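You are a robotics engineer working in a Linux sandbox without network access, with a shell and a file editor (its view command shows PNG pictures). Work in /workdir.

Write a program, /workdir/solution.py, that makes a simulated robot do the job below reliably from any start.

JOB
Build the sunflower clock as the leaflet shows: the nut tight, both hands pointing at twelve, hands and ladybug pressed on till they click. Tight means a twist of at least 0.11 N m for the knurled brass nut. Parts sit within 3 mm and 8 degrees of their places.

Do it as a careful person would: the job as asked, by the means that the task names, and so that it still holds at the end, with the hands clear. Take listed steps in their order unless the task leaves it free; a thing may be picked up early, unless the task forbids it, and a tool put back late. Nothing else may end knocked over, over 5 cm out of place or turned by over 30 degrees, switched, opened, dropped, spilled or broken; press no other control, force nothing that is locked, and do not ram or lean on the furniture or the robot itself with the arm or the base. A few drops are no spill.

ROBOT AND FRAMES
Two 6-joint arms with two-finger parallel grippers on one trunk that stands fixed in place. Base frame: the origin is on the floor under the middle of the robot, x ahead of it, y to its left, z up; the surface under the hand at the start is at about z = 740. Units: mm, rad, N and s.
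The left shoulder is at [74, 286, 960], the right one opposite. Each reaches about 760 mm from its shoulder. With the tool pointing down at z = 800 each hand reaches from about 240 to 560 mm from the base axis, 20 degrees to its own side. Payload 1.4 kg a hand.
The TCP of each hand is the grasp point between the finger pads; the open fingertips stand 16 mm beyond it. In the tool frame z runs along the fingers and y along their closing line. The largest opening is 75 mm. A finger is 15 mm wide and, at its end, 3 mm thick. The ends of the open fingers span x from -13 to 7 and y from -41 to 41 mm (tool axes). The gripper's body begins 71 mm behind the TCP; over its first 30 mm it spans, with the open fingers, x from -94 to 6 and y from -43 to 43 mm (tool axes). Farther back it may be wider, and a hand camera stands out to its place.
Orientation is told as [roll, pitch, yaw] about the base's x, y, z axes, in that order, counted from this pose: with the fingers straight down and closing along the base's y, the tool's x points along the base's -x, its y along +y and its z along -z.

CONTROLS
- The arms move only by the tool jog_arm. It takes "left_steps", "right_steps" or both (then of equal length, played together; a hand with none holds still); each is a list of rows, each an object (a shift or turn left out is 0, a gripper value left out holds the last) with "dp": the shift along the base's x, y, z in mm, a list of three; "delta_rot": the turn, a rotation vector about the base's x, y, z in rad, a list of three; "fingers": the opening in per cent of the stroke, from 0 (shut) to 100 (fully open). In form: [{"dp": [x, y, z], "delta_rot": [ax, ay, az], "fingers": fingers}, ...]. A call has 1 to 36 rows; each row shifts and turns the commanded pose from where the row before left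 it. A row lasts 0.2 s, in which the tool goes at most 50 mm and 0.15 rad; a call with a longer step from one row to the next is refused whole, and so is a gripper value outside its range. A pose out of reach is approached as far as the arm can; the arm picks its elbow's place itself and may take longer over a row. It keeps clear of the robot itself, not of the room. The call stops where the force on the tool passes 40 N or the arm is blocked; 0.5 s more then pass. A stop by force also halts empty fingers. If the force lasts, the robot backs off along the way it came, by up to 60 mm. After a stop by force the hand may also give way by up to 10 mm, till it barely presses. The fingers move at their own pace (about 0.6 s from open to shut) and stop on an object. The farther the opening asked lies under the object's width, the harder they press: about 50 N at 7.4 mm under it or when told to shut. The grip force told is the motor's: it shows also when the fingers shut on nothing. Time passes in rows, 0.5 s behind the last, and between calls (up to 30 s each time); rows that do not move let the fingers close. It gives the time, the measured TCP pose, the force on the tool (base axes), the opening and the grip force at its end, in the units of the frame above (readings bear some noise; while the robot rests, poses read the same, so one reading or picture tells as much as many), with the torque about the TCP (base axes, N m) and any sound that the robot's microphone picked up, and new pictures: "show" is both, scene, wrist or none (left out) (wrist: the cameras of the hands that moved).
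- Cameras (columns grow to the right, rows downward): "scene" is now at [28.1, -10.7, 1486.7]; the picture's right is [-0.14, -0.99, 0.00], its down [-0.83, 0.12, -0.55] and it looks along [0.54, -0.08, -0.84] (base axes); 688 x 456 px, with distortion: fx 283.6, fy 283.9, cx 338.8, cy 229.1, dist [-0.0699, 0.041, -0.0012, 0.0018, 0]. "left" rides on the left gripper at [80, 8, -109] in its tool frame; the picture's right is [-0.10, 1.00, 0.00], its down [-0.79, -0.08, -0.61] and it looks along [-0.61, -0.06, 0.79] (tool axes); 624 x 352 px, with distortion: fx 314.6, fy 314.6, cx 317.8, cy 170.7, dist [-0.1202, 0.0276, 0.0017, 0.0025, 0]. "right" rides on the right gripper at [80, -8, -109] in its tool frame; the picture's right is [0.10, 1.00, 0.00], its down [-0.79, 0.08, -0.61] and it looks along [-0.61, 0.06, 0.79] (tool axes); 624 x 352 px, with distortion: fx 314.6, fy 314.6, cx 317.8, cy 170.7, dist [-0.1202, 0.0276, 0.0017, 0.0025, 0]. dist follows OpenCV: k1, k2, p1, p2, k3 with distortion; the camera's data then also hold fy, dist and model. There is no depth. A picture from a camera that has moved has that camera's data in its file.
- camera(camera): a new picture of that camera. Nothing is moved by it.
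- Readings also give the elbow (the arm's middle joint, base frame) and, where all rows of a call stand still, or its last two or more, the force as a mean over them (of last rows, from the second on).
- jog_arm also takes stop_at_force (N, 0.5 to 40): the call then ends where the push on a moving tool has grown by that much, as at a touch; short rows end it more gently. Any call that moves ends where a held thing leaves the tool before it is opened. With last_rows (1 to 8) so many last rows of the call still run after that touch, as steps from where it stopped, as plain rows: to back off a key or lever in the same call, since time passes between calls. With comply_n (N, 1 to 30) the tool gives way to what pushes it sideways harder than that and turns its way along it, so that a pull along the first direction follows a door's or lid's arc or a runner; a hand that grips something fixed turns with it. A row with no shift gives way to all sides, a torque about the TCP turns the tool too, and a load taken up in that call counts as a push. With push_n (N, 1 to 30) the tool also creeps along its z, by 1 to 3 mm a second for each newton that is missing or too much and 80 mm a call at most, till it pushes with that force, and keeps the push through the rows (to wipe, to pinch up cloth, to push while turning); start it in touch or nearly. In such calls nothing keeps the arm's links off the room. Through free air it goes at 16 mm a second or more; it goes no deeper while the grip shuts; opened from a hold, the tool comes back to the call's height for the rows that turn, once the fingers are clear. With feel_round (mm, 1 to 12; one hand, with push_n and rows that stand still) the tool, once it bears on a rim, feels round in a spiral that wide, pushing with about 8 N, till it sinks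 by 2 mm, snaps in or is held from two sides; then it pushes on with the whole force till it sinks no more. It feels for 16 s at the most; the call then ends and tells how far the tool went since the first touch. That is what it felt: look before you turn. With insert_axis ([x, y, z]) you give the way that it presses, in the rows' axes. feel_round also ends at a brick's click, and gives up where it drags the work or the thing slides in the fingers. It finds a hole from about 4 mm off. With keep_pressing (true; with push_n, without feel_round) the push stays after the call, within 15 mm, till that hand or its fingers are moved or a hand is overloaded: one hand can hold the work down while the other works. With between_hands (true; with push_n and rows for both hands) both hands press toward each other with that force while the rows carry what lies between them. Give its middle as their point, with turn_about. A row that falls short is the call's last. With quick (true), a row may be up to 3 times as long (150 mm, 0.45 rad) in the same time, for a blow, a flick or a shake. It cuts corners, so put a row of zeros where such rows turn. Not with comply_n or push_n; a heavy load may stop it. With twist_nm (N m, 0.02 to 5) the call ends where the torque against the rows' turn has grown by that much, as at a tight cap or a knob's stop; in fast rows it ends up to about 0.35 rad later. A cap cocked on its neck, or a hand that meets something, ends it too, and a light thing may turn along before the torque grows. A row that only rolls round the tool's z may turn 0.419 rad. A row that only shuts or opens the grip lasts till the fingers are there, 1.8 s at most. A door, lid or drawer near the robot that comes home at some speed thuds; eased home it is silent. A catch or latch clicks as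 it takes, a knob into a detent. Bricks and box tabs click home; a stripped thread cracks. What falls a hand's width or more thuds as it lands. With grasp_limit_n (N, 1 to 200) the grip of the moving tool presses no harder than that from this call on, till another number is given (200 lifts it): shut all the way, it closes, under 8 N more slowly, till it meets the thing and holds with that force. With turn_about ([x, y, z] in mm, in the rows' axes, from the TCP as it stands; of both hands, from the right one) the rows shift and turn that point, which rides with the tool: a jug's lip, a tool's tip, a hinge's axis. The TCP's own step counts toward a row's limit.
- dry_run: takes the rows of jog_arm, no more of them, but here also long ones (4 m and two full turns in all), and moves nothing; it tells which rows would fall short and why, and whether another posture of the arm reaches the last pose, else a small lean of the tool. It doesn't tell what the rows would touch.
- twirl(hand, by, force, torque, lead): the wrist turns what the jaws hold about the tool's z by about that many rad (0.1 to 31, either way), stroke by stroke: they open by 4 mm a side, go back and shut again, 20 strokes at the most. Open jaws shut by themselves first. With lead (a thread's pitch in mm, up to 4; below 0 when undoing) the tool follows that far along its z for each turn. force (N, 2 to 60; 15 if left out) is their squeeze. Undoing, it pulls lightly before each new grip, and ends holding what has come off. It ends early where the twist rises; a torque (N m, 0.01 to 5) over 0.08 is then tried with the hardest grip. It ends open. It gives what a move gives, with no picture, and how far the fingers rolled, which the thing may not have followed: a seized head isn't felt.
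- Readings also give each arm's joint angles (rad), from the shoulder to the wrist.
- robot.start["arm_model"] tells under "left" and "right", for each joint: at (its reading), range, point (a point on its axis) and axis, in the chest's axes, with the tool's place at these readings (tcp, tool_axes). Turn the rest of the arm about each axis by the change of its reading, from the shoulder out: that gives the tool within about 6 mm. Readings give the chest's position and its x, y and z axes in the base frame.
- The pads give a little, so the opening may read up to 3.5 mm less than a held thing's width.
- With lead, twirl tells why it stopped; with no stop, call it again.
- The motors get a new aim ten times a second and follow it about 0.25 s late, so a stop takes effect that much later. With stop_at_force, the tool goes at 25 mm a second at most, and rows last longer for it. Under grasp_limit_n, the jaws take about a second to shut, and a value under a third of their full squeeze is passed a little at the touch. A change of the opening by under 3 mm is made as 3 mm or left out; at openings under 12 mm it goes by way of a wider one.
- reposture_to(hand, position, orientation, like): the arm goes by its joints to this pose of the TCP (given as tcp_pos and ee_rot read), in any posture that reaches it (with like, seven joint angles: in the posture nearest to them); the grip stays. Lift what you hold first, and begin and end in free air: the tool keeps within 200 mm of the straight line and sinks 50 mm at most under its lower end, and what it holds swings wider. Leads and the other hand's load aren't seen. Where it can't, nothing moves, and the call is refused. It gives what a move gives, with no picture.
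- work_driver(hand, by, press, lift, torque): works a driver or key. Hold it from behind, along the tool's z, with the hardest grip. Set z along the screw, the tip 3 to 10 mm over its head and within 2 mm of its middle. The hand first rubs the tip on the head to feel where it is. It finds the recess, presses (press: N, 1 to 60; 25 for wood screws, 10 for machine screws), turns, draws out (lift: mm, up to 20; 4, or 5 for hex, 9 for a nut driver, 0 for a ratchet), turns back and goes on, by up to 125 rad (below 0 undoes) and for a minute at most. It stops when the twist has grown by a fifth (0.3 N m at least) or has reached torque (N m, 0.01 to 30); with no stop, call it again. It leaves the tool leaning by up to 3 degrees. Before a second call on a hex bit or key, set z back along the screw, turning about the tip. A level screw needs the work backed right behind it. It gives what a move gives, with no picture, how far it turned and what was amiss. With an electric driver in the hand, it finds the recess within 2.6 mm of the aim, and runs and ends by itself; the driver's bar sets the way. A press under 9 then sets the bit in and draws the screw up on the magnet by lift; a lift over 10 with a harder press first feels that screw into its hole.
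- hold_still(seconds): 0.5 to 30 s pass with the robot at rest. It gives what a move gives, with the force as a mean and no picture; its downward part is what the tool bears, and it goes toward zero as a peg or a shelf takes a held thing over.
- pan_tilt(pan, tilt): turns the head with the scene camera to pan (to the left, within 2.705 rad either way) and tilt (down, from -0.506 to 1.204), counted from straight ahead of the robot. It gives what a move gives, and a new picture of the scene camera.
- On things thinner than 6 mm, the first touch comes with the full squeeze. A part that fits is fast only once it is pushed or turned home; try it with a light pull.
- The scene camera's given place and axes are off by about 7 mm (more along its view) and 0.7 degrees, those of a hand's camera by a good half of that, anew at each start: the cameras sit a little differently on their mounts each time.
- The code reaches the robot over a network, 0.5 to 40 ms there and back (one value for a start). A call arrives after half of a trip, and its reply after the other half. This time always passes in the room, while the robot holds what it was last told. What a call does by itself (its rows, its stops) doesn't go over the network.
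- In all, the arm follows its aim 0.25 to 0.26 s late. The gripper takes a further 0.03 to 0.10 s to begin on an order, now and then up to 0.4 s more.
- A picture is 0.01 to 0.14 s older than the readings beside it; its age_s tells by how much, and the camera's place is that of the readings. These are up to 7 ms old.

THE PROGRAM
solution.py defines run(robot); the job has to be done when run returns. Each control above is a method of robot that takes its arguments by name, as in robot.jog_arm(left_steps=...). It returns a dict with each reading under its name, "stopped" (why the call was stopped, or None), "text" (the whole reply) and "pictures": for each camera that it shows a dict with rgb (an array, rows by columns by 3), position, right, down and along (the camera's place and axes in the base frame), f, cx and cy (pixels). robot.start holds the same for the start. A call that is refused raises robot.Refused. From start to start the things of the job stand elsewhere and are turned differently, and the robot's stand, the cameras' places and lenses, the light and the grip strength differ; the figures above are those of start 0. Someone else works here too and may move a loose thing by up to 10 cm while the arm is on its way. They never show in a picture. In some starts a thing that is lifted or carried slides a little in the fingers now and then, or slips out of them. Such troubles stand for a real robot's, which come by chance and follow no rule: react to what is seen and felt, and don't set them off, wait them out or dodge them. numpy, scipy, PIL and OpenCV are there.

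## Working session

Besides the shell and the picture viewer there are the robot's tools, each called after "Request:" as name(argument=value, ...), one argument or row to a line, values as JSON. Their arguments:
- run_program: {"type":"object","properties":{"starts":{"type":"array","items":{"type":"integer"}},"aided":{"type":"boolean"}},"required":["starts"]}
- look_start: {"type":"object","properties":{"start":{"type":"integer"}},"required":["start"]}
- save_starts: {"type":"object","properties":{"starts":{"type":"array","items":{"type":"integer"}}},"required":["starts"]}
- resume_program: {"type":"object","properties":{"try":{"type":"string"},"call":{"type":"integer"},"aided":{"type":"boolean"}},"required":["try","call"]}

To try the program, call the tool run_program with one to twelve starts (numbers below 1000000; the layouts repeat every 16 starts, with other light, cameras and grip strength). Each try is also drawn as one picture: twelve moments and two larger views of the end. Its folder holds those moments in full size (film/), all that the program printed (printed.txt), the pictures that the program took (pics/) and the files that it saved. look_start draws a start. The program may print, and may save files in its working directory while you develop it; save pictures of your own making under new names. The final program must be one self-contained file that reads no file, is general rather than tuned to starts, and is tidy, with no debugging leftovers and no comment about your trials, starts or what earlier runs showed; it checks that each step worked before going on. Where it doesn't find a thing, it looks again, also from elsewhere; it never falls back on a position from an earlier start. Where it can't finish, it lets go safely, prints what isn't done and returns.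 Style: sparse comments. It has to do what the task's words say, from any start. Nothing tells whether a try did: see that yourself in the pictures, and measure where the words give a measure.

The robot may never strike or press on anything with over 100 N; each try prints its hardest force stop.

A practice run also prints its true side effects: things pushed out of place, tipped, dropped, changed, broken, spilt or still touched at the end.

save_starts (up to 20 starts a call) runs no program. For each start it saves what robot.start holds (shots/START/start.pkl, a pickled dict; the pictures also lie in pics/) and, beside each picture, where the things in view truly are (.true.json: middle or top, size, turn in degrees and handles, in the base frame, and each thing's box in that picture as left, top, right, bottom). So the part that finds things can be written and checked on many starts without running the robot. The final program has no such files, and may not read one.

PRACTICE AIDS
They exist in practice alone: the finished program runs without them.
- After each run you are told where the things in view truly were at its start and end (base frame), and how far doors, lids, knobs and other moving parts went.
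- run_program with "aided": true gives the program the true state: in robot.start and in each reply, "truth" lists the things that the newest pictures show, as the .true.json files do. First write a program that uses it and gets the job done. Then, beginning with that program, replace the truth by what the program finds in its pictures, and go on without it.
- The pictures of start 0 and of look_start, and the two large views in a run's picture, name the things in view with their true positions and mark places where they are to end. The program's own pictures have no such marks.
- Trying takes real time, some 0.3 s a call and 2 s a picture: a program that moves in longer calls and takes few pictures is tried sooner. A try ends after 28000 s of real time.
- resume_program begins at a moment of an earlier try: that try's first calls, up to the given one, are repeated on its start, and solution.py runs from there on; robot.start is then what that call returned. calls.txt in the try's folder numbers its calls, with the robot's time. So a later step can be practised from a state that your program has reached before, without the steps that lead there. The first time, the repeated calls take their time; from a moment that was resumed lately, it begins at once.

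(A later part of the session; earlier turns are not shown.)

View /workdir/view/s.png

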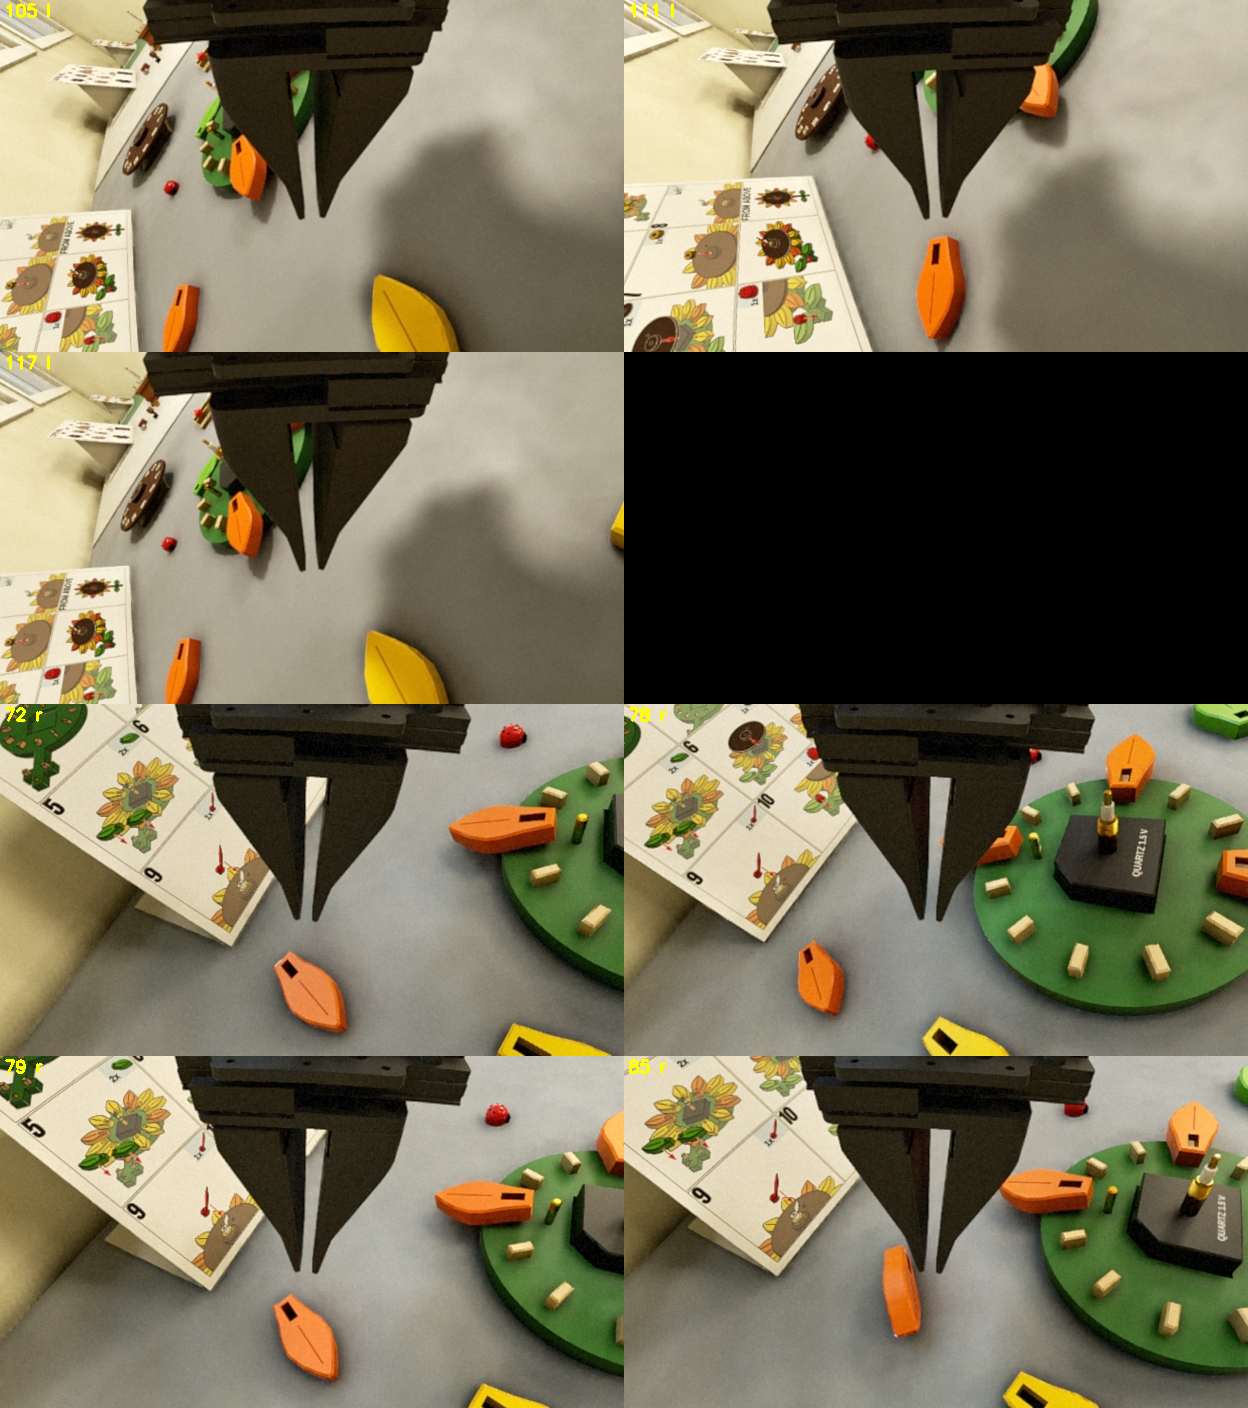

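```bash
cd /workdir && ls && ls src dev && wc -l src/* && cat build.sh && cat src/10_geom.py src/20_vision.py
```

```text
build.sh
dev
old
pics
runs
shots
solution.py
src
start0
view
dev:
__pycache__
back.pkl
cal4.pkl
calls.pkl
calls.py
crop.py
dialT.pkl
e1.py
e2.py
e3.py
h.py
hand.pkl
j.py
j2.py
j3.py
j4.py
j5.py
ld.py
lg.sh
lib0.py
limit.txt
mont.py
off.py
pk.py
rec.py
sh.py
sheet.py
sweep.pkl
t1.py
t10.py
t11.py
t12.py
t13.py
t14.py
t15.py
t16.py
t17.py
t18.py
t19.py
t2.py
t20.py
t21.py
t22.py
t23.py
t24.py
t25.py
t26.py
t3.py
t4.py
t5.py
t6.py
t7.py
t8.py
t9.py
v.py
x.py
z.py

src:
10_geom.py
20_vision.py
25_hand.py
30_parts.py
35_find.py
40_kin.py
45_arm.py
50_bench.py
60_plan.py
70_hands.py
80_job.py
  112 src/10_geom.py
  294 src/20_vision.py
   32 src/25_hand.py
  136 src/30_parts.py
  127 src/35_find.py
   63 src/40_kin.py
  187 src/45_arm.py
  257 src/50_bench.py
  194 src/60_plan.py
  344 src/70_hands.py
  207 src/80_job.py
 1953 total
#!/bin/sh
# usage: build.sh [dev file to append]; without one, the final program
cd /workdir
if [ -n "$1" ]; then cat src/[0-9]*.py $1 > solution.py; else cat src/[0-9]*.py | grep -v '#D$' > solution.py; fi
import cmath
import contextlib
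import functools
import itertools
import math

import cv2
import numpy as np
from scipy.optimize import least_squares, linear_sum_assignment
from scipy.spatial import ConvexHull
from scipy.spatial.transform import Rotation

TABLE = 740.0
DOWN = np.diag([-1.0, 1.0, -1.0])
UP = np.array([0.0, 0.0, 1.0])
HERE = np.eye(4)


# ---------------------------------------------------------------- geometry

def rot(v):
    return cv2.Rodrigues(np.asarray(v, float))[0]


def rotvec(R):
    return Rotation.from_matrix(R).as_rotvec()


def pose(p=(0, 0, 0), R=None):
    T = np.eye(4)
    T[:3, 3] = p
    if R is not None:
        T[:3, :3] = R
    return T


def flat(x, y, z, yaw=0.0):
    return pose((x, y, z), rot([0, 0, yaw]))


def raised(T, h):
    return pose(T[:3, 3] + UP * h, T[:3, :3])


def levelled(T, z):
    return flat(T[0, 3], T[1, 3], z, heading(T))


def inv(T):
    return pose(-T[:3, :3].T @ T[:3, 3], T[:3, :3].T)


def apply(T, P):
    return np.asarray(P, float) @ T[:3, :3].T + T[:3, 3]


def twist(x):
    return pose(x[:3], rot(x[3:]))


def untwist(T):
    return np.r_[T[:3, 3], rotvec(T[:3, :3])]


def heading(T):
    return math.atan2(T[1, 0], T[0, 0])


def lean(T):
    return math.acos(min(1.0, max(-1.0, T[2, 2])))


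def wrap(a):
    return (a + math.pi) % (2 * math.pi) - math.pi


def norm(v):
    return float(np.linalg.norm(v))


def unit(v):
    return v / (np.linalg.norm(v, axis=-1, keepdims=True) + 1e-12)


def circle(r, n=24, at=(0, 0)):
    a = np.arange(n) * 2 * math.pi / n
    return np.c_[np.cos(a), np.sin(a)] * r + at


def rect(x0, x1, y0, y1):
    return np.array([[x0, y0], [x1, y0], [x1, y1], [x0, y1]], float)


def turned(outline, a):
    return outline @ rot([0, 0, a])[:2, :2].T


def inset(outline, d):
    e = unit(np.roll(outline, -1, 0) - outline)
    n1 = np.c_[-e[:, 1], e[:, 0]]
    n0 = np.roll(n1, 1, 0)
    return outline + d * (n0 + n1) / (1 + (n0 * n1).sum(1))[:, None]


def ring(outline, z):
    return np.c_[outline, np.full(len(outline), float(z))]


def prism(outline, z0, z1, bevel=0.0):
    if not bevel:
        return [ring(outline, z0), ring(outline, z1)]
    return [ring(outline, z0), ring(outline, z1 - bevel), ring(inset(outline, bevel), z1)]


# ---------------------------------------------------------------- pictures

def ramp(x, a, b):
    return np.clip((x - a) / (b - a), 0, 1)


def band(x, a, b, c, d):
    return ramp(x, a, b) * ramp(x, d, c)


# Membership in a colour class by hue, saturation and value (the table's value is 1).
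COLOURS = {
    "green": lambda h, s, v: band(h, 72, 88, 150, 170) * ramp(s, 0.2, 0.45) * ramp(v, 0.05, 0.12),
    "leaf": lambda h, s, v: band(h, 66, 78, 112, 125) * ramp(s, 0.3, 0.6) * ramp(v, 0.15, 0.3),
    "yellow": lambda h, s, v: band(h, 30, 38, 62, 75) * ramp(s, 0.35, 0.65) * ramp(v, 0.3, 0.5),
    "orange": lambda h, s, v: band(h, 4, 11, 30, 42) * ramp(s, 0.35, 0.65) * ramp(v, 0.3, 0.5),
    "red": lambda h, s, v: band(h, -30, -15, 10, 22) * ramp(s, 0.35, 0.6) * ramp(v, 0.25, 0.45),
    "wood": lambda h, s, v: band(h, 10, 22, 55, 80) * ramp(s, 0.1, 0.22) * ramp(v, 0.3, 0.55),
    "brass": lambda h, s, v: band(h, 15, 25, 58, 70) * ramp(s, 0.6, 0.8) * ramp(v, 0.2, 0.35),
    "pin": lambda h, s, v: band(h, 10, 20, 60, 76) * ramp(s, 0.4, 0.65),
    "brown": lambda h, s, v: band(h, -25, -8, 35, 50) * ramp(s, 0.18, 0.42) * ramp(v, 1.35, 1.0),
    "white": lambda h, s, v: ramp(s, 0.38, 0.18) * ramp(v, 0.6, 1.0),
    "black": lambda h, s, v: ramp(v, 0.75, 0.4),
    "dark": lambda h, s, v: ramp(np.log(v + 0.03), -0.2, -1.75),
    "bright": lambda h, s, v: ramp(s, 0.3, 0.18) * ramp(v, 1.2, 1.4),
    "table": lambda h, s, v: ramp(s, 0.3, 0.18) * band(v, 0.4, 0.6, 1.25, 1.45),
}


class View:
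    """A picture with its lens and the camera's pose T in the room."""

    def __init__(self, pic, T=None):
        self.K = np.array([[pic["f"], 0, pic["cx"]], [0, pic["fy"], pic["cy"]], [0, 0, 1]])
        self.dist = np.array(pic["dist"], float)
        given = pose(pic["position"], np.array([pic["right"], pic["down"], pic["along"]]).T)
        self.T = given if T is None else T
        self.raw = pic["rgb"]
        self.size = np.array(self.raw.shape[1::-1])
        rgb = self.raw.astype(np.float32)
        few = rgb[::3, ::3].reshape(-1, 3)
        top = few.max(1)
        grey = (top - few.min(1) < 0.24 * top) & (top > 70) & (top < 225)
        table = np.median(few[grey], axis=0) if grey.sum() > 300 else np.array([135.0, 132.0, 128.0])
        self.rgb = cv2.GaussianBlur(rgb / table.astype(np.float32), (0, 0), 0.6)
        h, self.s, self.v = cv2.split(cv2.cvtColor(self.rgb, cv2.COLOR_RGB2HSV))
        self.h = np.where(h > 270, h - 360, h)
        self.maps, self.hand = {}, []

    def colour(self, name):
        if name not in self.maps:
            self.maps[name] = COLOURS[name](self.h, self.s, self.v).astype(np.float32)
        return self.maps[name]

    def pixels(self, X):
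        """Pixels of points given in the camera's frame."""
        k1, k2, p1, p2, k3 = self.dist
        z = np.maximum(X[..., 2], 1.0)
        x, y = np.clip(X[..., 0] / z, -3, 3), np.clip(X[..., 1] / z, -3, 3)
        r = x * x + y * y
        g = 1 + r * (k1 + r * (k2 + r * k3))
        u = x * g + 2 * p1 * x * y + p2 * (r + 2 * x * x)
        w = y * g + 2 * p2 * x * y + p1 * (r + 2 * y * y)
        return np.stack([u * self.K[0, 0] + self.K[0, 2], w * self.K[1, 1] + self.K[1, 2]], -1)

    def project(self, P):
        return self.pixels(apply(inv(self.T), P))

    def rays(self, uv):
        """Directions in the camera's frame, with a depth of 1."""
        uv = np.asarray(uv, float).reshape(-1, 1, 2)
        xy = cv2.undistortPointsIter(uv, self.K, self.dist, None, None, (1, 12, 0)).reshape(-1, 2)
        return np.c_[xy, np.ones(len(xy))]

    def onto(self, uv, z):
        d = self.rays(uv) @ self.T[:3, :3].T
        return self.T[:3, 3] + d * ((z - self.T[2, 3]) / np.minimum(d[:, 2], -1e-3))[:, None]

    def masked(self):
        """Where the camera's own gripper fills the picture."""
        mask = np.zeros(self.v.shape, np.uint8)
        for shape, T in self.hand:
            X = apply(T, shape.points)
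            for k in range(len(shape.colours)):
                mine = X[(shape.solid == k) & (np.hypot(X[:, 0], X[:, 1]) < 1.7 * X[:, 2])]
                if len(mine):
                    cv2.fillConvexPoly(mask, cv2.convexHull(self.pixels(mine).round().astype(np.int32)), 1)
        return cv2.dilate(mask, np.ones((7, 7), np.uint8))

    def within(self, uv, margin=0):
        return ((uv >= margin) & (uv <= self.size - 1 - margin)).all(-1)


def sample(image, uv):
    uv = uv.astype(np.float32)
    return cv2.remap(image, uv[..., 0], uv[..., 1], cv2.INTER_LINEAR, borderMode=cv2.BORDER_REPLICATE)


class Shape:
    """Solids as (colour, rings from bottom to top), and holes as (colour, outline, colour inside)."""

    def __init__(self, solids, holes=(), step=2.0):
        self.colours = [c for c, _ in solids]
        self.corners = np.vstack([r for _, rings in solids for r in rings])
        self.blocks = [np.vstack(rings) for _, rings in solids]
        self.rims = [rim for _, rim, _ in holes]
        self.radius, self.top = np.linalg.norm(self.corners[:, :2], axis=1).max(), self.corners[:, 2].max()
        self.middle = (self.blocks[0].max(0) + self.blocks[0].min(0)) / 2
        self.bound = np.linalg.norm(self.corners - self.middle, axis=1).max()
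        self.planes, self.balls, edges = [], [], []
        for k, (_, rings) in enumerate(solids):
            pts = np.vstack(rings)
            eq = ConvexHull(pts).equations
            self.planes.append(eq[np.unique(eq.round(3), axis=0, return_index=True)[1]])
            mid = (pts.max(0) + pts.min(0)) / 2
            self.balls.append((mid, np.linalg.norm(pts - mid, axis=1).max()))
            nxt = [np.roll(r, -1, 0) for r in rings]
            sides = [unit(np.cross(b1 - a0, b0 - a1) * -1) for a0, a1, b0, b1 in zip(rings, nxt, rings[1:], nxt[1:])]
            sides = [s * np.sign((s * (r - r.mean(0))).sum()) for s, r in zip(sides, rings)]
            caps = [np.tile(unit(np.cross(r, n).sum(0)) * sign, (len(r), 1))
                    for r, n, sign in ((rings[0], nxt[0], -1), (rings[-1], nxt[-1], 1))]
            faces = [caps[0]] + sides + [caps[1]]
            for i, r in enumerate(rings):
                edges += [(*e, k, -1) for e in zip(r, nxt[i], faces[i], faces[i + 1])]
            for i, s in enumerate(sides):
                edges += [(*e, k, -1) for e in zip(rings[i], rings[i + 1], np.roll(s, 1, 0), s)]
        self.walls, self.starts = np.vstack(self.planes), np.cumsum([0] + [len(p) for p in self.planes[:-1]])
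        self.holes = [(c, inner) for c, _, inner in holes]
        for j, (_, rim, _) in enumerate(holes):
            nxt = np.roll(rim, -1, 0)
            up = unit(np.cross(rim, nxt).sum(0))
            edges += [(a, b, up, np.cross(up, unit(b - a)), -1, j) for a, b in zip(rim, nxt)]
        a, b, n1, n2, solid, hole = (np.array(x) for x in zip(*edges))
        self.a, self.b = a, b
        count = np.maximum(1, np.round(np.linalg.norm(b - a, axis=1) / step)).astype(int)
        self.edge = np.repeat(np.arange(len(a)), count)
        self.t = np.concatenate([(np.arange(n) + 0.5) / n for n in count])[:, None]
        e = self.edge
        self.points = a[e] + (b - a)[e] * self.t
        self.along = unit(b - a)[e]
        self.weight = np.minimum(1.0, np.linalg.norm(b - a, axis=1) / step)[e]
        self.n1, self.n2, self.solid, self.hole = n1[e], n2[e], solid[e], hole[e]


def cast(rays, things, skip=None):
    """Depth and colour of what rays from the camera meet first; things are (shape, pose in the camera)."""
    depth = np.full(len(rays), np.inf)
    colour = np.full(len(rays), "", dtype="U8")
    length = (rays * rays).sum(1)
    for i, (shape, T) in enumerate(things):
        m = apply(T, shape.middle)
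        if (m @ m - (rays @ m) ** 2 / length).min() > shape.bound ** 2:
            continue
        o, d = inv(T)[:3, 3], rays @ T[:3, :3]
        for k, (eq, (mid, radius)) in enumerate(zip(shape.planes, shape.balls)):
            m = mid - o
            near = m @ m - (d @ m) ** 2 / length < radius ** 2
            if i == 0 and skip is not None:
                near &= skip != k
            idx = np.flatnonzero(near)
            if not len(idx):
                continue
            slope = d[idx] @ eq[:, :3].T
            t = -(eq[:, :3] @ o + eq[:, 3]) / np.where(np.abs(slope) < 1e-9, 1e-9, slope)
            enter = np.where(slope < -1e-9, t, -np.inf).max(1)
            leave = np.where(slope >= -1e-9, t, np.inf).min(1)
            hit = (enter < leave) & (enter > 0) & (enter < depth[idx])
            depth[idx[hit]] = enter[hit]
            colour[idx[hit]] = shape.colours[k]
    return depth, colour


def outline(view, shape, T, others, margin=2.5):
    """Visible outline samples of a shape at T (camera frame): indices, outward normals, colours within and without."""
    sight = inv(T)[:3, 3] - shape.points
    f1, f2 = (shape.n1 * sight).sum(1), (shape.n2 * sight).sum(1)
    idx = np.flatnonzero(np.where(shape.hole < 0, f1 * f2 < 0, f1 > 0.25 * np.linalg.norm(sight, axis=1)))
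    X = apply(T, shape.points[idx])
    uv = view.pixels(X)
    keep = view.within(uv, 4) & (X[:, 2] > 20)
    idx, X, uv = idx[keep], X[keep], uv[keep]
    if not len(idx):
        return idx, uv, np.array([], "U8"), np.array([], "U8"), np.zeros(0)
    tangent = view.pixels(X + 0.5 * shape.along[idx] @ T[:3, :3].T) - uv
    span = np.linalg.norm(tangent, axis=1)
    normal = unit(np.c_[tangent[:, 1], -tangent[:, 0]])
    hole = shape.hole[idx]
    out = np.where(hole[:, None] < 0, shape.n1[idx] + shape.n2[idx], shape.n2[idx])
    normal *= np.sign(((view.pixels(X + 0.5 * out @ T[:3, :3].T) - uv) * normal).sum(1))[:, None]
    inner = np.array([shape.colours[s] if h < 0 else shape.holes[h][0] for s, h in zip(shape.solid[idx], hole)], "U8")
    things = [(shape, T)] + list(others)
    skip = shape.solid[idx]
    depth, colour = cast(view.rays(np.r_[uv - margin * normal, uv + margin * normal]), things, np.r_[skip, skip])
    (d_in, d_out), (c_in, outer) = np.split(depth, 2), np.split(colour, 2)
    slack = X[:, 2] - 2.5 * margin * X[:, 2] / view.K[0, 0]
    outer = np.where(hole < 0, outer, np.array([shape.holes[h][1] if h >= 0 else "" for h in hole], "U8"))
    keep = ((d_in > slack) | ((c_in == inner) & (hole < 0))) & (d_out > slack) & (outer != inner)
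    weight = shape.weight[idx] * np.minimum(1.0, span * 2 * X[:, 2] / view.K[0, 0]) ** 2
    return idx[keep], normal[keep], inner[keep], outer[keep], weight[keep]


def edges_near(view, uv, normal, inner, outer, reach):
    """Offset along each normal to the nearest edge with the right colour within, and its strength."""
    s = np.arange(-reach - 3, reach + 3.01, 0.5)
    grid = uv[:, None] + s[None, :, None] * normal[:, None]
    member = np.zeros(grid.shape[:2], np.float32)
    for name in set(inner):
        rows = inner == name
        member[rows] = sample(view.colour({"black": "dark"}.get(name, name)), grid[rows])
    rgb = sample(view.rgb, grid)
    dark = outer == "hole"
    member[dark] = rgb[dark].max(2) / np.maximum(rgb[dark].max((1, 2)), 0.2)[:, None]
    drop = (member[:, 2:-10] + member[:, 4:-8] - member[:, 8:-4] - member[:, 10:-2]) / 2
    k = (drop * np.exp(-0.25 * (s[6:-6] / reach) ** 2)).argmax(1)
    n = np.arange(len(uv))
    strength, k = drop[n, k], k + 6
    within, without = rgb[n, k - 5], rgb[n, k + 5]
    # Judged across the part's own colour, its shading doesn't shift the edge.
    own = unit(within)
    vivid = ~dark & ~np.isin(inner, ("black", "brown", "white")) & ~np.isin(outer, ("black", "brown"))
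    axis = without - within
    axis -= own * (own * axis).sum(1, keepdims=True) * np.where(vivid & (inner != "wood"), 0.85, 0.0)[:, None]
    line = (rgb * unit(axis)[:, None]).sum(2)
    slope = np.pad(line[:, 2:] - line[:, :-2], ((0, 0), (1, 1)))
    window = k[:, None] + np.arange(-4, 5)
    j = window[n, slope[n[:, None], window].argmax(1)]
    a, b, c = slope[n, j - 1], slope[n, j], slope[n, j + 1]
    offset = s[j] + 0.5 * np.clip(0.5 * (a - c) / np.minimum(a - 2 * b + c, -1e-6), -1, 1)
    return offset, ramp(strength, 0.15, 0.5) * ramp(b, 0.01, 0.04)


class Fit:
    def __init__(self, T, share, count):
        self.T, self.share, self.count = T, share, count

    def good(self, share=0.6, count=20):
        return self.share >= share and self.count >= count


def fit(view, parts, T, sigma, others=(), reaches=(8, 5, 3, 2, 2)):
    """Refines the pose T (camera frame) of a group of (shape, pose in the group) on its outlines.

    sigma is the doubt about the prior pose, in the group's own axes. Others may hide parts of it."""
    prior = T
    firm = 1 / np.asarray(sigma, float) ** 2
    share, count, P, drawn = 0.0, 0, None, None
    for reach in reaches:
        if P is None or np.abs(view.pixels(apply(T, P)) - drawn).mean() > 1.0:
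            found = []
            for i, (shape, at) in enumerate(parts):
                rest = [(s, T @ a) for j, (s, a) in enumerate(parts) if j != i] + list(others)
                idx, normal, inner, outer, weight = outline(view, shape, T @ at, rest)
                found.append((apply(at, shape.points[idx]), normal, inner, outer, weight))
            P, normal, inner, outer, weight = (np.concatenate(x) for x in zip(*found))
            if len(P) < 6:
                return Fit(T, 0.0, 0)
            drawn = view.pixels(apply(T, P))
        uv = view.pixels(apply(T, P))
        offset, strength = edges_near(view, uv, normal, inner, outer, reach)
        goal = (uv * normal).sum(1) + offset
        for scale in np.maximum(0.5, reach * np.array([0.6, 0.4, 0.25, 0.2])):
            here = (view.pixels(apply(T, P)) * normal).sum(1)
            J = np.stack([((view.pixels(apply(T @ twist(d), P)) * normal).sum(1) - here) / d.sum()
                          for d in np.diag([1e-2] * 3 + [1e-4] * 3)], 1)
            miss = goal - here
            w = weight * strength / (1 + (miss / scale) ** 2) ** 2 / max(1.0, scale) ** 2
            H = J.T @ (J * w[:, None])
            T = T @ twist(np.linalg.solve(H + np.diag(firm), J.T @ (w * miss) - firm * untwist(inv(prior) @ T)))
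        agree = weight * (np.abs(miss) < 1.2) * (strength > 0.3)
        share, count = agree.sum() / weight.sum(), agree.sum()
    return Fit(T, share, count)


def refine(view, parts, T, sigma, others=(), reaches=(8, 5, 3, 2, 2)):
    """As fit, with all poses in the room and the camera's own gripper in the way."""
    eye = inv(view.T)
    found = fit(view, parts, eye @ T, sigma, view.hand + [(s, eye @ U) for s, U in others], reaches)
    found.T = view.T @ found.T
    return found


def gap(points, things):
    """The least distance of points from things, given as (shape, pose); at most 30."""
    least = 30.0
    for shape, T in things:
        P = (points - T[:3, 3]) @ T[:3, :3]
        P = P[(np.hypot(P[:, 0], P[:, 1]) < shape.radius + least) & (P[:, 2] < shape.top + least)]
        if len(P):
            out = P @ shape.walls[:, :3].T + shape.walls[:, 3]
            least = min(least, np.maximum.reduceat(out, shape.starts, axis=1).min())
    return least
```

```bash
cd /workdir && cat src/25_hand.py src/30_parts.py src/35_find.py
```

```text
# ---------------------------------------------------------------- the gripper

SIDE = {"right": 1, "left": -1}
TIP = 16.0
# Sections of a finger: z, rear x, front x, inner y, outer y.
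FINGER_END = [(-30, -46.5, 7, 2.3, 15.5), (-9.5, -26.8, 7, 0.6, 7.1), (TIP, -5.2, 7, 0, 2.75)]
FINGER_ROOTS = ([(-60.9, -66, 7, 1.7, 25.1), (-52.7, -60, 7, 1.7, 25.1)],
                [(-68.6, -66, 5.6, 2.7, 24.5), (-47.7, -56, 5.6, 2.7, 24.4)])


@functools.lru_cache(maxsize=None)
def gripper(side, width):
    def span(x0, x1, y0, y1, sign):
        return rect(x0, x1, *sorted((sign * (width / 2 + y0), sign * (width / 2 + y1))))

    solids = [("black", prism(rect(-94, -0.9, -37.8, 37.8), -100, -68.9))]
    for sign, root, front in zip((SIDE[side], -SIDE[side]), FINGER_ROOTS, (-20, 5.7)):
        rings = [ring(span(*s[1:], sign), s[0]) for s in root + FINGER_END]
        solids += [("black", rings[:4]), ("black", rings[3:]),
                   ("black", prism(span(-94, front, -35, 20, sign), -72, -61.7))]
    return Shape(solids)


@functools.lru_cache(maxsize=None)
def gripper_points(side, width):
    """Points on the gripper and its camera, dense on the fingers' ends."""
    P = gripper(side, width).points
    box = np.array(list(itertools.product((-21, 0, 21), (-21, 0, 21), (-23, 0))))
    camera = box @ rot([0, -0.657, 0]).T + [80, -8 * SIDE[side], -109]
    return np.vstack([P[P[:, 2] > -25][::2], P[P[:, 2] <= -25][::9], camera])


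# ---------------------------------------------------------------- the kit
# Each part's origin is on its underside, under its hole; x points to twelve or to its tip.

DECK, PEG_TOP, PEG_RING, BUG_PIN = 16.0, 27.0, 68.0, -172.0
RAIL, DIAL_STAND = 18.0, 24.0


def mirrored(half):
    half = np.array(half, float)
    return np.vstack([half * [1, -1], half[::-1]])


def keyed(half, cut):
    return np.array([[-half, -half], [half, -half], [half, half - cut], [half - cut, half], [-half, half]])


def rod(radius, z0, z1, bevel=0.0, x=0.0, n=16):
    return prism(circle(radius, n, (x, 0)), z0, z1, bevel)


def back_shape():
    boards = [circle(86.2, 48), rect(-183.4, -80, -10.4, 10.4), rect(-155.4, -134.6, -29.3, 29.3)]
    pegs = [turned(rect(-7, 7, -3, 3) + [PEG_RING, 0], k * math.pi / 6) for k in range(12)]
    pegs += [rect(-4.1, 4.1, -4.1, 4.1) + [-145, y] for y in (19, -19)]
    return Shape([("green", prism(b, 0, DECK, 0.4)) for b in boards]
                 + [("wood", prism(p, DECK, PEG_TOP, 0.9)) for p in pegs]
                 + [("pin", rod(2.6, DECK, 37, 0.6, 44, 10)), ("pin", rod(3, DECK, 23.5, 0.6, BUG_PIN, 12))])


def movement_shape():
    return Shape([("black", prism(keyed(28.2, 14.1), 0, 22, 1)), ("pin", rod(5.05, 22, 46.9, 0.8)),
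                  ("white", rod(3.2, 46.9, 56.4, 0.4)), ("pin", rod(1.7, 56.4, 64.6, 0.6, n=10))])


def petal_shape(colour):
    half = [(-11.9, 7.9), (5, 11.8), (16.7, 15.6), (26.4, 16.5), (37.1, 13.4), (47.5, 7), (54.4, 1.6)]
    return Shape([(colour, prism(mirrored(half), 0, 13.8, 1.8))],
                 [(colour, ring(rect(-7.25, 7.25, -3.2, 3.2), 13.8), "hole")])


def leaf_shape():
    half = [(-10.1, 8), (3.9, 11.5), (17.7, 17), (28, 18.1), (39.7, 14.5), (50.9, 7.5), (58.2, 1.7)]
    return Shape([("leaf", prism(mirrored(half), 0, 14, 1.8))],
                 [("leaf", ring(rect(-4.35, 4.35, -4.35, 4.35), 14), "hole")])


def dial_shape():
    return Shape([("brown", rod(78.2, 0, 5, 0.5, n=48)), ("brown", rod(20.5, 5, 14.7, n=24))],
                 [("brown", ring(circle(5.5, 16), 14.7), "hole")])


def nut_shape(foot):
    return Shape([("brass", rod(12.85, foot, 8.5, 0.5, n=24))], [("brass", ring(circle(5.1, 16), 8.5), "hole")], 1.2)


def hand_shape(colour, hub, hole, blade):
    return Shape([(colour, rod(hub, 0, 8.5, n=24)), (colour, prism(mirrored(blade), 0, 1.5))],
                 [(colour, ring(circle(hole, 12), 8.5), "hole")], 1.2)


def ladybug_shape():
    dome = [ring(circle(10.6 * math.cos(a)), 7.8 + 8.6 * math.sin(a)) for a in (0, 0.35, 0.7, 1.05, 1.35)]
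    head = [ring(circle(4.4 * math.cos(a), 12, (9.8, 0)), 5 + 4.4 * math.sin(a)) for a in (-1.2, -0.6, 0, 0.6, 1.2)]
    return Shape([("red", [ring(circle(10.6), 0)] + dome), ("black", head)], step=1.2)


def rack_shape():
    rails = [prism(rect(x - 2.7, x + 2.7, -58.5, 58.5), 7.7, RAIL) for x in (0, 33.3)]
    return Shape([("wood", p) for p in [prism(rect(-19.5, 78.3, -60.7, 60.7), 0, 7.7)] + rails])


SHAPES = {
    "back": back_shape(), "movement": movement_shape(), "orange petal": petal_shape("orange"),
    "yellow petal": petal_shape("yellow"), "leaf": leaf_shape(), "dial": dial_shape(), "nut": nut_shape(0),
    "hour hand": hand_shape("white", 7.9, 2.95, [(7, 2.65), (29, 5.4), (43, 0.95)]),
    "minute hand": hand_shape("red", 7.6, 1.7, [(7, 2.5), (45.2, 3.65), (66.5, 0.7)]),
    "ladybug": ladybug_shape(), "rack": rack_shape(),
}
# On the dial the nut's side mirrors the brown, and only its top shows.
NUT_TOP = nut_shape(7.7)
STAND = Shape([("wood", rod(58, 0, DIAL_STAND))])
LEAFLET = Shape([("white", [ring(rect(0, 220, -215, 215), 0), ring(rect(110, 115, -215, 215), 280)])], step=100)
ON_RACK = {"nut": flat(0, -44, RAIL), "hour hand": flat(0, 0, RAIL), "minute hand": flat(0, 42, RAIL)}


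def petal_seat(hour):
    return flat(0, 0, 0, -hour * math.pi / 6) @ flat(PEG_RING, 0, DECK)


# The leaflet's steps: each kind with its seats on the back.
SEATS = {
    "movement": [flat(0, 0, 8)],
    "orange petal": [petal_seat(h) for h in range(12) if h % 3 == 0],
    "yellow petal": [petal_seat(h) for h in range(12) if h % 3],
    "leaf": [flat(-145, 19 * s, DECK, s * math.pi / 2) for s in (1, -1)],
    "dial": [flat(0, 0, 31)],
    "nut": [flat(0, 0, 46.8)],
    "hour hand": [flat(0, 0, 56.6)],
    "minute hand": [flat(0, 0, 65.8)],
    "ladybug": [flat(BUG_PIN, 0, DECK)],
}

# Heights at which a part that is off its mark comes to stand on its way down.
LEDGES = {
    "movement": [DECK], "orange petal": [PEG_TOP], "yellow petal": [PEG_TOP], "leaf": [PEG_TOP],
    "dial": [72.6, 64.4, 54.9, 37], "nut": [72.6, 64.4], "hour hand": [72.6, 64.4], "minute hand": [72.6],
    "ladybug": [23.5],
}
TIGHTEST = {"dial": 54.9, "nut": 64.4}
THREAD_START, TIGHT = 53.9, 0.11
SNAPS = ("hour hand", "minute hand", "ladybug")

ENDS, SIDES = (0, math.pi), (math.pi / 2, -math.pi / 2)
ANY = tuple(k * math.pi / 6 for k in range(12))
ALONG = tuple(a + b for a in ENDS for b in (0, 0.55, -0.55))


def holds(yaws, x, z, width):
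    """For each heading to take a part by: where the fingertips go (along x, above the underside) and its width there."""
    return dict.fromkeys(yaws, (x, z, width))


PETAL_HOLDS = {**holds(ENDS, 25, 2.5, 33), **holds(SIDES, 21.25, 2.5, 66.3)}
HOLDS = {
    "movement": holds(ANY[::3], 0, 10.5, 56.4), "orange petal": PETAL_HOLDS, "yellow petal": PETAL_HOLDS,
    "leaf": {**holds(ENDS, 26, 2.5, 36), **holds(SIDES, 24.05, 2.5, 68.3)}, "dial": holds(ANY, 0, 7, 41.5),
    "nut": holds(ANY, 0, 2.5, 25.7), "hour hand": holds(ALONG, 0, 2, 15.8), "minute hand": holds(ALONG, 0, 2, 15.5),
    "ladybug": holds(ALONG, 0, 1.5, 21),
}
# Where a fingertip draws a part: so much nearer than its middle, and so high.
PRESS_AT = {
    "movement": (18, 22), "orange petal": (0, 13.8), "yellow petal": (0, 13.8), "leaf": (0, 14), "dial": (50, 5),
    "nut": (0, 8.5), "hour hand": (0, 8.5), "minute hand": (0, 8.5), "ladybug": (-2, 16),
}


# ---------------------------------------------------------------- finding things

def overhead(view, z, box, mm):
    """The pixels of a grid on the plane z (rows along y), and which of them show it."""
    x, y = np.meshgrid(np.arange(box[0], box[1], mm), np.arange(box[2], box[3], mm))
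    X = apply(inv(view.T), np.stack([x, y, np.full(x.shape, float(z))], -1))
    uv = view.pixels(X)
    known = view.within(uv) & (np.hypot(X[..., 0], X[..., 1]) < 1.7 * X[..., 2])
    if view.hand:
        known &= sample(view.masked, uv) == 0
    return uv, known


def stencil(parts, mm, yaw):
    """Weights for each colour that a group shows from above, and for a band around it; its origin is in the middle."""
    blocks = [(c, apply(T, b)) for s, T in parts for c, b in zip(s.colours, s.blocks)]
    blocks += [("hole", apply(T, rim) + UP * 0.1) for s, T in parts for rim in s.rims]
    skirt = 0.35 * min(parts[0][0].top, 22) + mm
    n = math.ceil((max(np.linalg.norm(b[:, :2], axis=1).max() for _, b in blocks) + skirt + 8) / mm)
    names = sorted({c for c, _ in blocks})
    fine = np.zeros((6 * n + 3,) * 2, np.uint8)
    for c, b in sorted(blocks, key=lambda block: block[1][:, 2].max()):
        points = ((turned(b[:, :2], yaw) / mm + n) * 3 + 1).round().astype(np.int32)
        cv2.fillConvexPoly(fine, cv2.convexHull(points), names.index(c) + 1)
    away = cv2.distanceTransform((fine == 0).astype(np.uint8), cv2.DIST_L2, 3) * mm / 3

    def coarse(mask):
        return cv2.resize(mask.astype(np.float32), (2 * n + 1,) * 2, interpolation=cv2.INTER_AREA)

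    masks = {c: coarse(fine == k + 1) for k, c in enumerate(names) if c != "hole"}
    masks = {c: m for c, m in masks.items() if m.sum() > 0.03 * (fine > 0).sum() / 9}
    area, band_ = sum(m.sum() for m in masks.values()), coarse((away > skirt) & (away < skirt + 7))
    return {c: m / area for c, m in masks.items()}, band_ / band_.sum()


def spot(view, parts, z, box, most=1, bare=True, least=0.55):
    """Rough poses of a group that lies at the height z within box, with bare table around it or not."""
    main = parts[0][0]
    size = max(norm(T[:2, 3]) + s.radius for s, T in parts)
    mm = 4.0 if size > 70 else 2.5 if size > 30 else 1.5
    wide = np.array(box) + np.array([-1, 1, -1, 1]) * (size + 20)
    uv, known = overhead(view, z + 1.2 * main.middle[2], wide, mm)

    @functools.lru_cache(maxsize=None)
    def layer(colour):
        return np.where(known, sample(view.colour({"white": "bright"}.get(colour, colour)), uv), np.float32(0.4))

    rest = layer("table") if bare else 1 - layer(main.colours[0])
    count = 1 if main in (SHAPES["dial"], SHAPES["nut"]) else 72 if size > 150 else 24 if size > 30 else 12
    best, which = np.zeros_like(rest), np.zeros_like(rest)
    for yaw in np.arange(count) * 2 * math.pi / count:
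        inside, outside = stencil(parts, mm, yaw)
        score = sum(cv2.filter2D(layer(c), -1, m) for c, m in inside.items()) * cv2.filter2D(rest, -1, outside)
        which[score > best] = yaw
        best = np.maximum(best, score)
    found = []
    while len(found) < most and best.max() > least:
        row, col = np.unravel_index(best.argmax(), best.shape)
        T = flat(wide[0] + col * mm, wide[2] + row * mm, z, which[row, col])
        cv2.circle(best, (int(col), int(row)), int(0.4 * main.radius / mm), 0, -1)
        apart = all(norm(apply(T, main.middle) - apply(U, main.middle)) > 0.55 * main.radius for U in found)
        if apart and box[0] <= T[0, 3] <= box[1] and box[2] <= T[1, 3] <= box[3]:
            found.append(T)
    return found


def around(T, reach):
    return T[0, 3] - reach, T[0, 3] + reach, T[1, 3] - reach, T[1, 3] + reach


@functools.lru_cache(maxsize=None)
def numerals():
    image = np.zeros((640, 640), np.uint8)
    for hour in range(1, 13):
        (w, h), _ = cv2.getTextSize(str(hour), cv2.FONT_HERSHEY_SIMPLEX, 2.3, 10)
        x, y = 320 + 252 * math.sin(hour * math.pi / 6), 320 - 252 * math.cos(hour * math.pi / 6)
        cv2.putText(image, str(hour), (round(x - w / 2), round(y + h / 2 - 3)), cv2.FONT_HERSHEY_SIMPLEX, 2.3, 255, 10)
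    return cv2.GaussianBlur(image.astype(np.float32), (0, 0), 3)


def dial_heading(view, T):
    """The dial's pose with x toward its twelve, and how far that reading leads the next best."""
    a, r = np.meshgrid(np.arange(360) * math.pi / 180, np.arange(52.0, 75.0))
    P = np.stack([r * np.cos(a), r * np.sin(a), np.full(a.shape, 5.0)], -1)
    uv = view.project(apply(T, P))
    known = view.within(uv) & ((sample(view.masked, uv) == 0) if view.hand else True)
    if known.mean() < 0.3:
        return T, 0.0
    seen = sample(view.rgb[..., 2], uv)
    seen = (seen - seen[known].mean()) * known
    model = sample(numerals(), 319.5 - 4 * P[..., 1::-1])
    model -= model.mean()
    rolled = [np.roll(model, k, 1) * known for k in range(360)]
    match = np.array([(m * seen).sum() / (norm(m) * norm(seen) + 1e-9) for m in rolled])
    k = int(match.argmax())
    match = np.roll(match, -k)
    k += 0.5 * (match[-1] - match[1]) / min(match[-1] - 2 * match[0] + match[1], -1e-9)
    return T @ flat(0, 0, 0, math.radians(k)), match[0] - match[15:-15].max()


def find_leaflet(view):
    """The leaflet as a wedge that leans back from its foot, or None."""
    box, mm = (450, 1300, -800, 800), 4.0
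    uv, known = overhead(view, TABLE, box, mm)
    bright = known & (sample(view.colour("bright"), uv) > 0.5)
    bright = cv2.morphologyEx(bright.astype(np.uint8), cv2.MORPH_CLOSE, np.ones((5, 5), np.uint8))
    for contour in sorted(cv2.findContours(bright, cv2.RETR_EXTERNAL, cv2.CHAIN_APPROX_NONE)[0], key=len)[:-4:-1]:
        hull = cv2.approxPolyDP(cv2.convexHull(contour), 3, True)[:, 0] * mm + box[::2]
        for a, b in zip(hull, np.roll(hull, -1, 0)):
            mid, along = (a + b) / 2, a - b
            if 330 < along[1] < 520 and abs(along[0]) < 0.5 * along[1] and mid[0] < 900 and abs(mid[1]) < 500:
                return flat(*mid, TABLE, math.atan2(-along[0], along[1]))
    return None


def find_left_edge(view):
    """The y at which the grey table gives way to the wall behind it, or None."""
    box, mm = (320, 860, 340, 780), 4.0
    uv, known = overhead(view, TABLE, box, mm)
    s, v = sample(view.s, uv), sample(view.v, uv)
    known &= (v > 0.55) & (s < 0.6)
    steps = np.where(known[6:] & known[:-6], s[6:] - s[:-6], np.nan)
    rise = np.array([np.nanmedian(row) if np.isfinite(row).sum() > 20 else 0.0 for row in steps])
    rows = np.flatnonzero(rise > 0.6 * rise.max())
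    return box[2] + mm * (rows[0] + 5.5) if rise.max() > 0.08 else None
```

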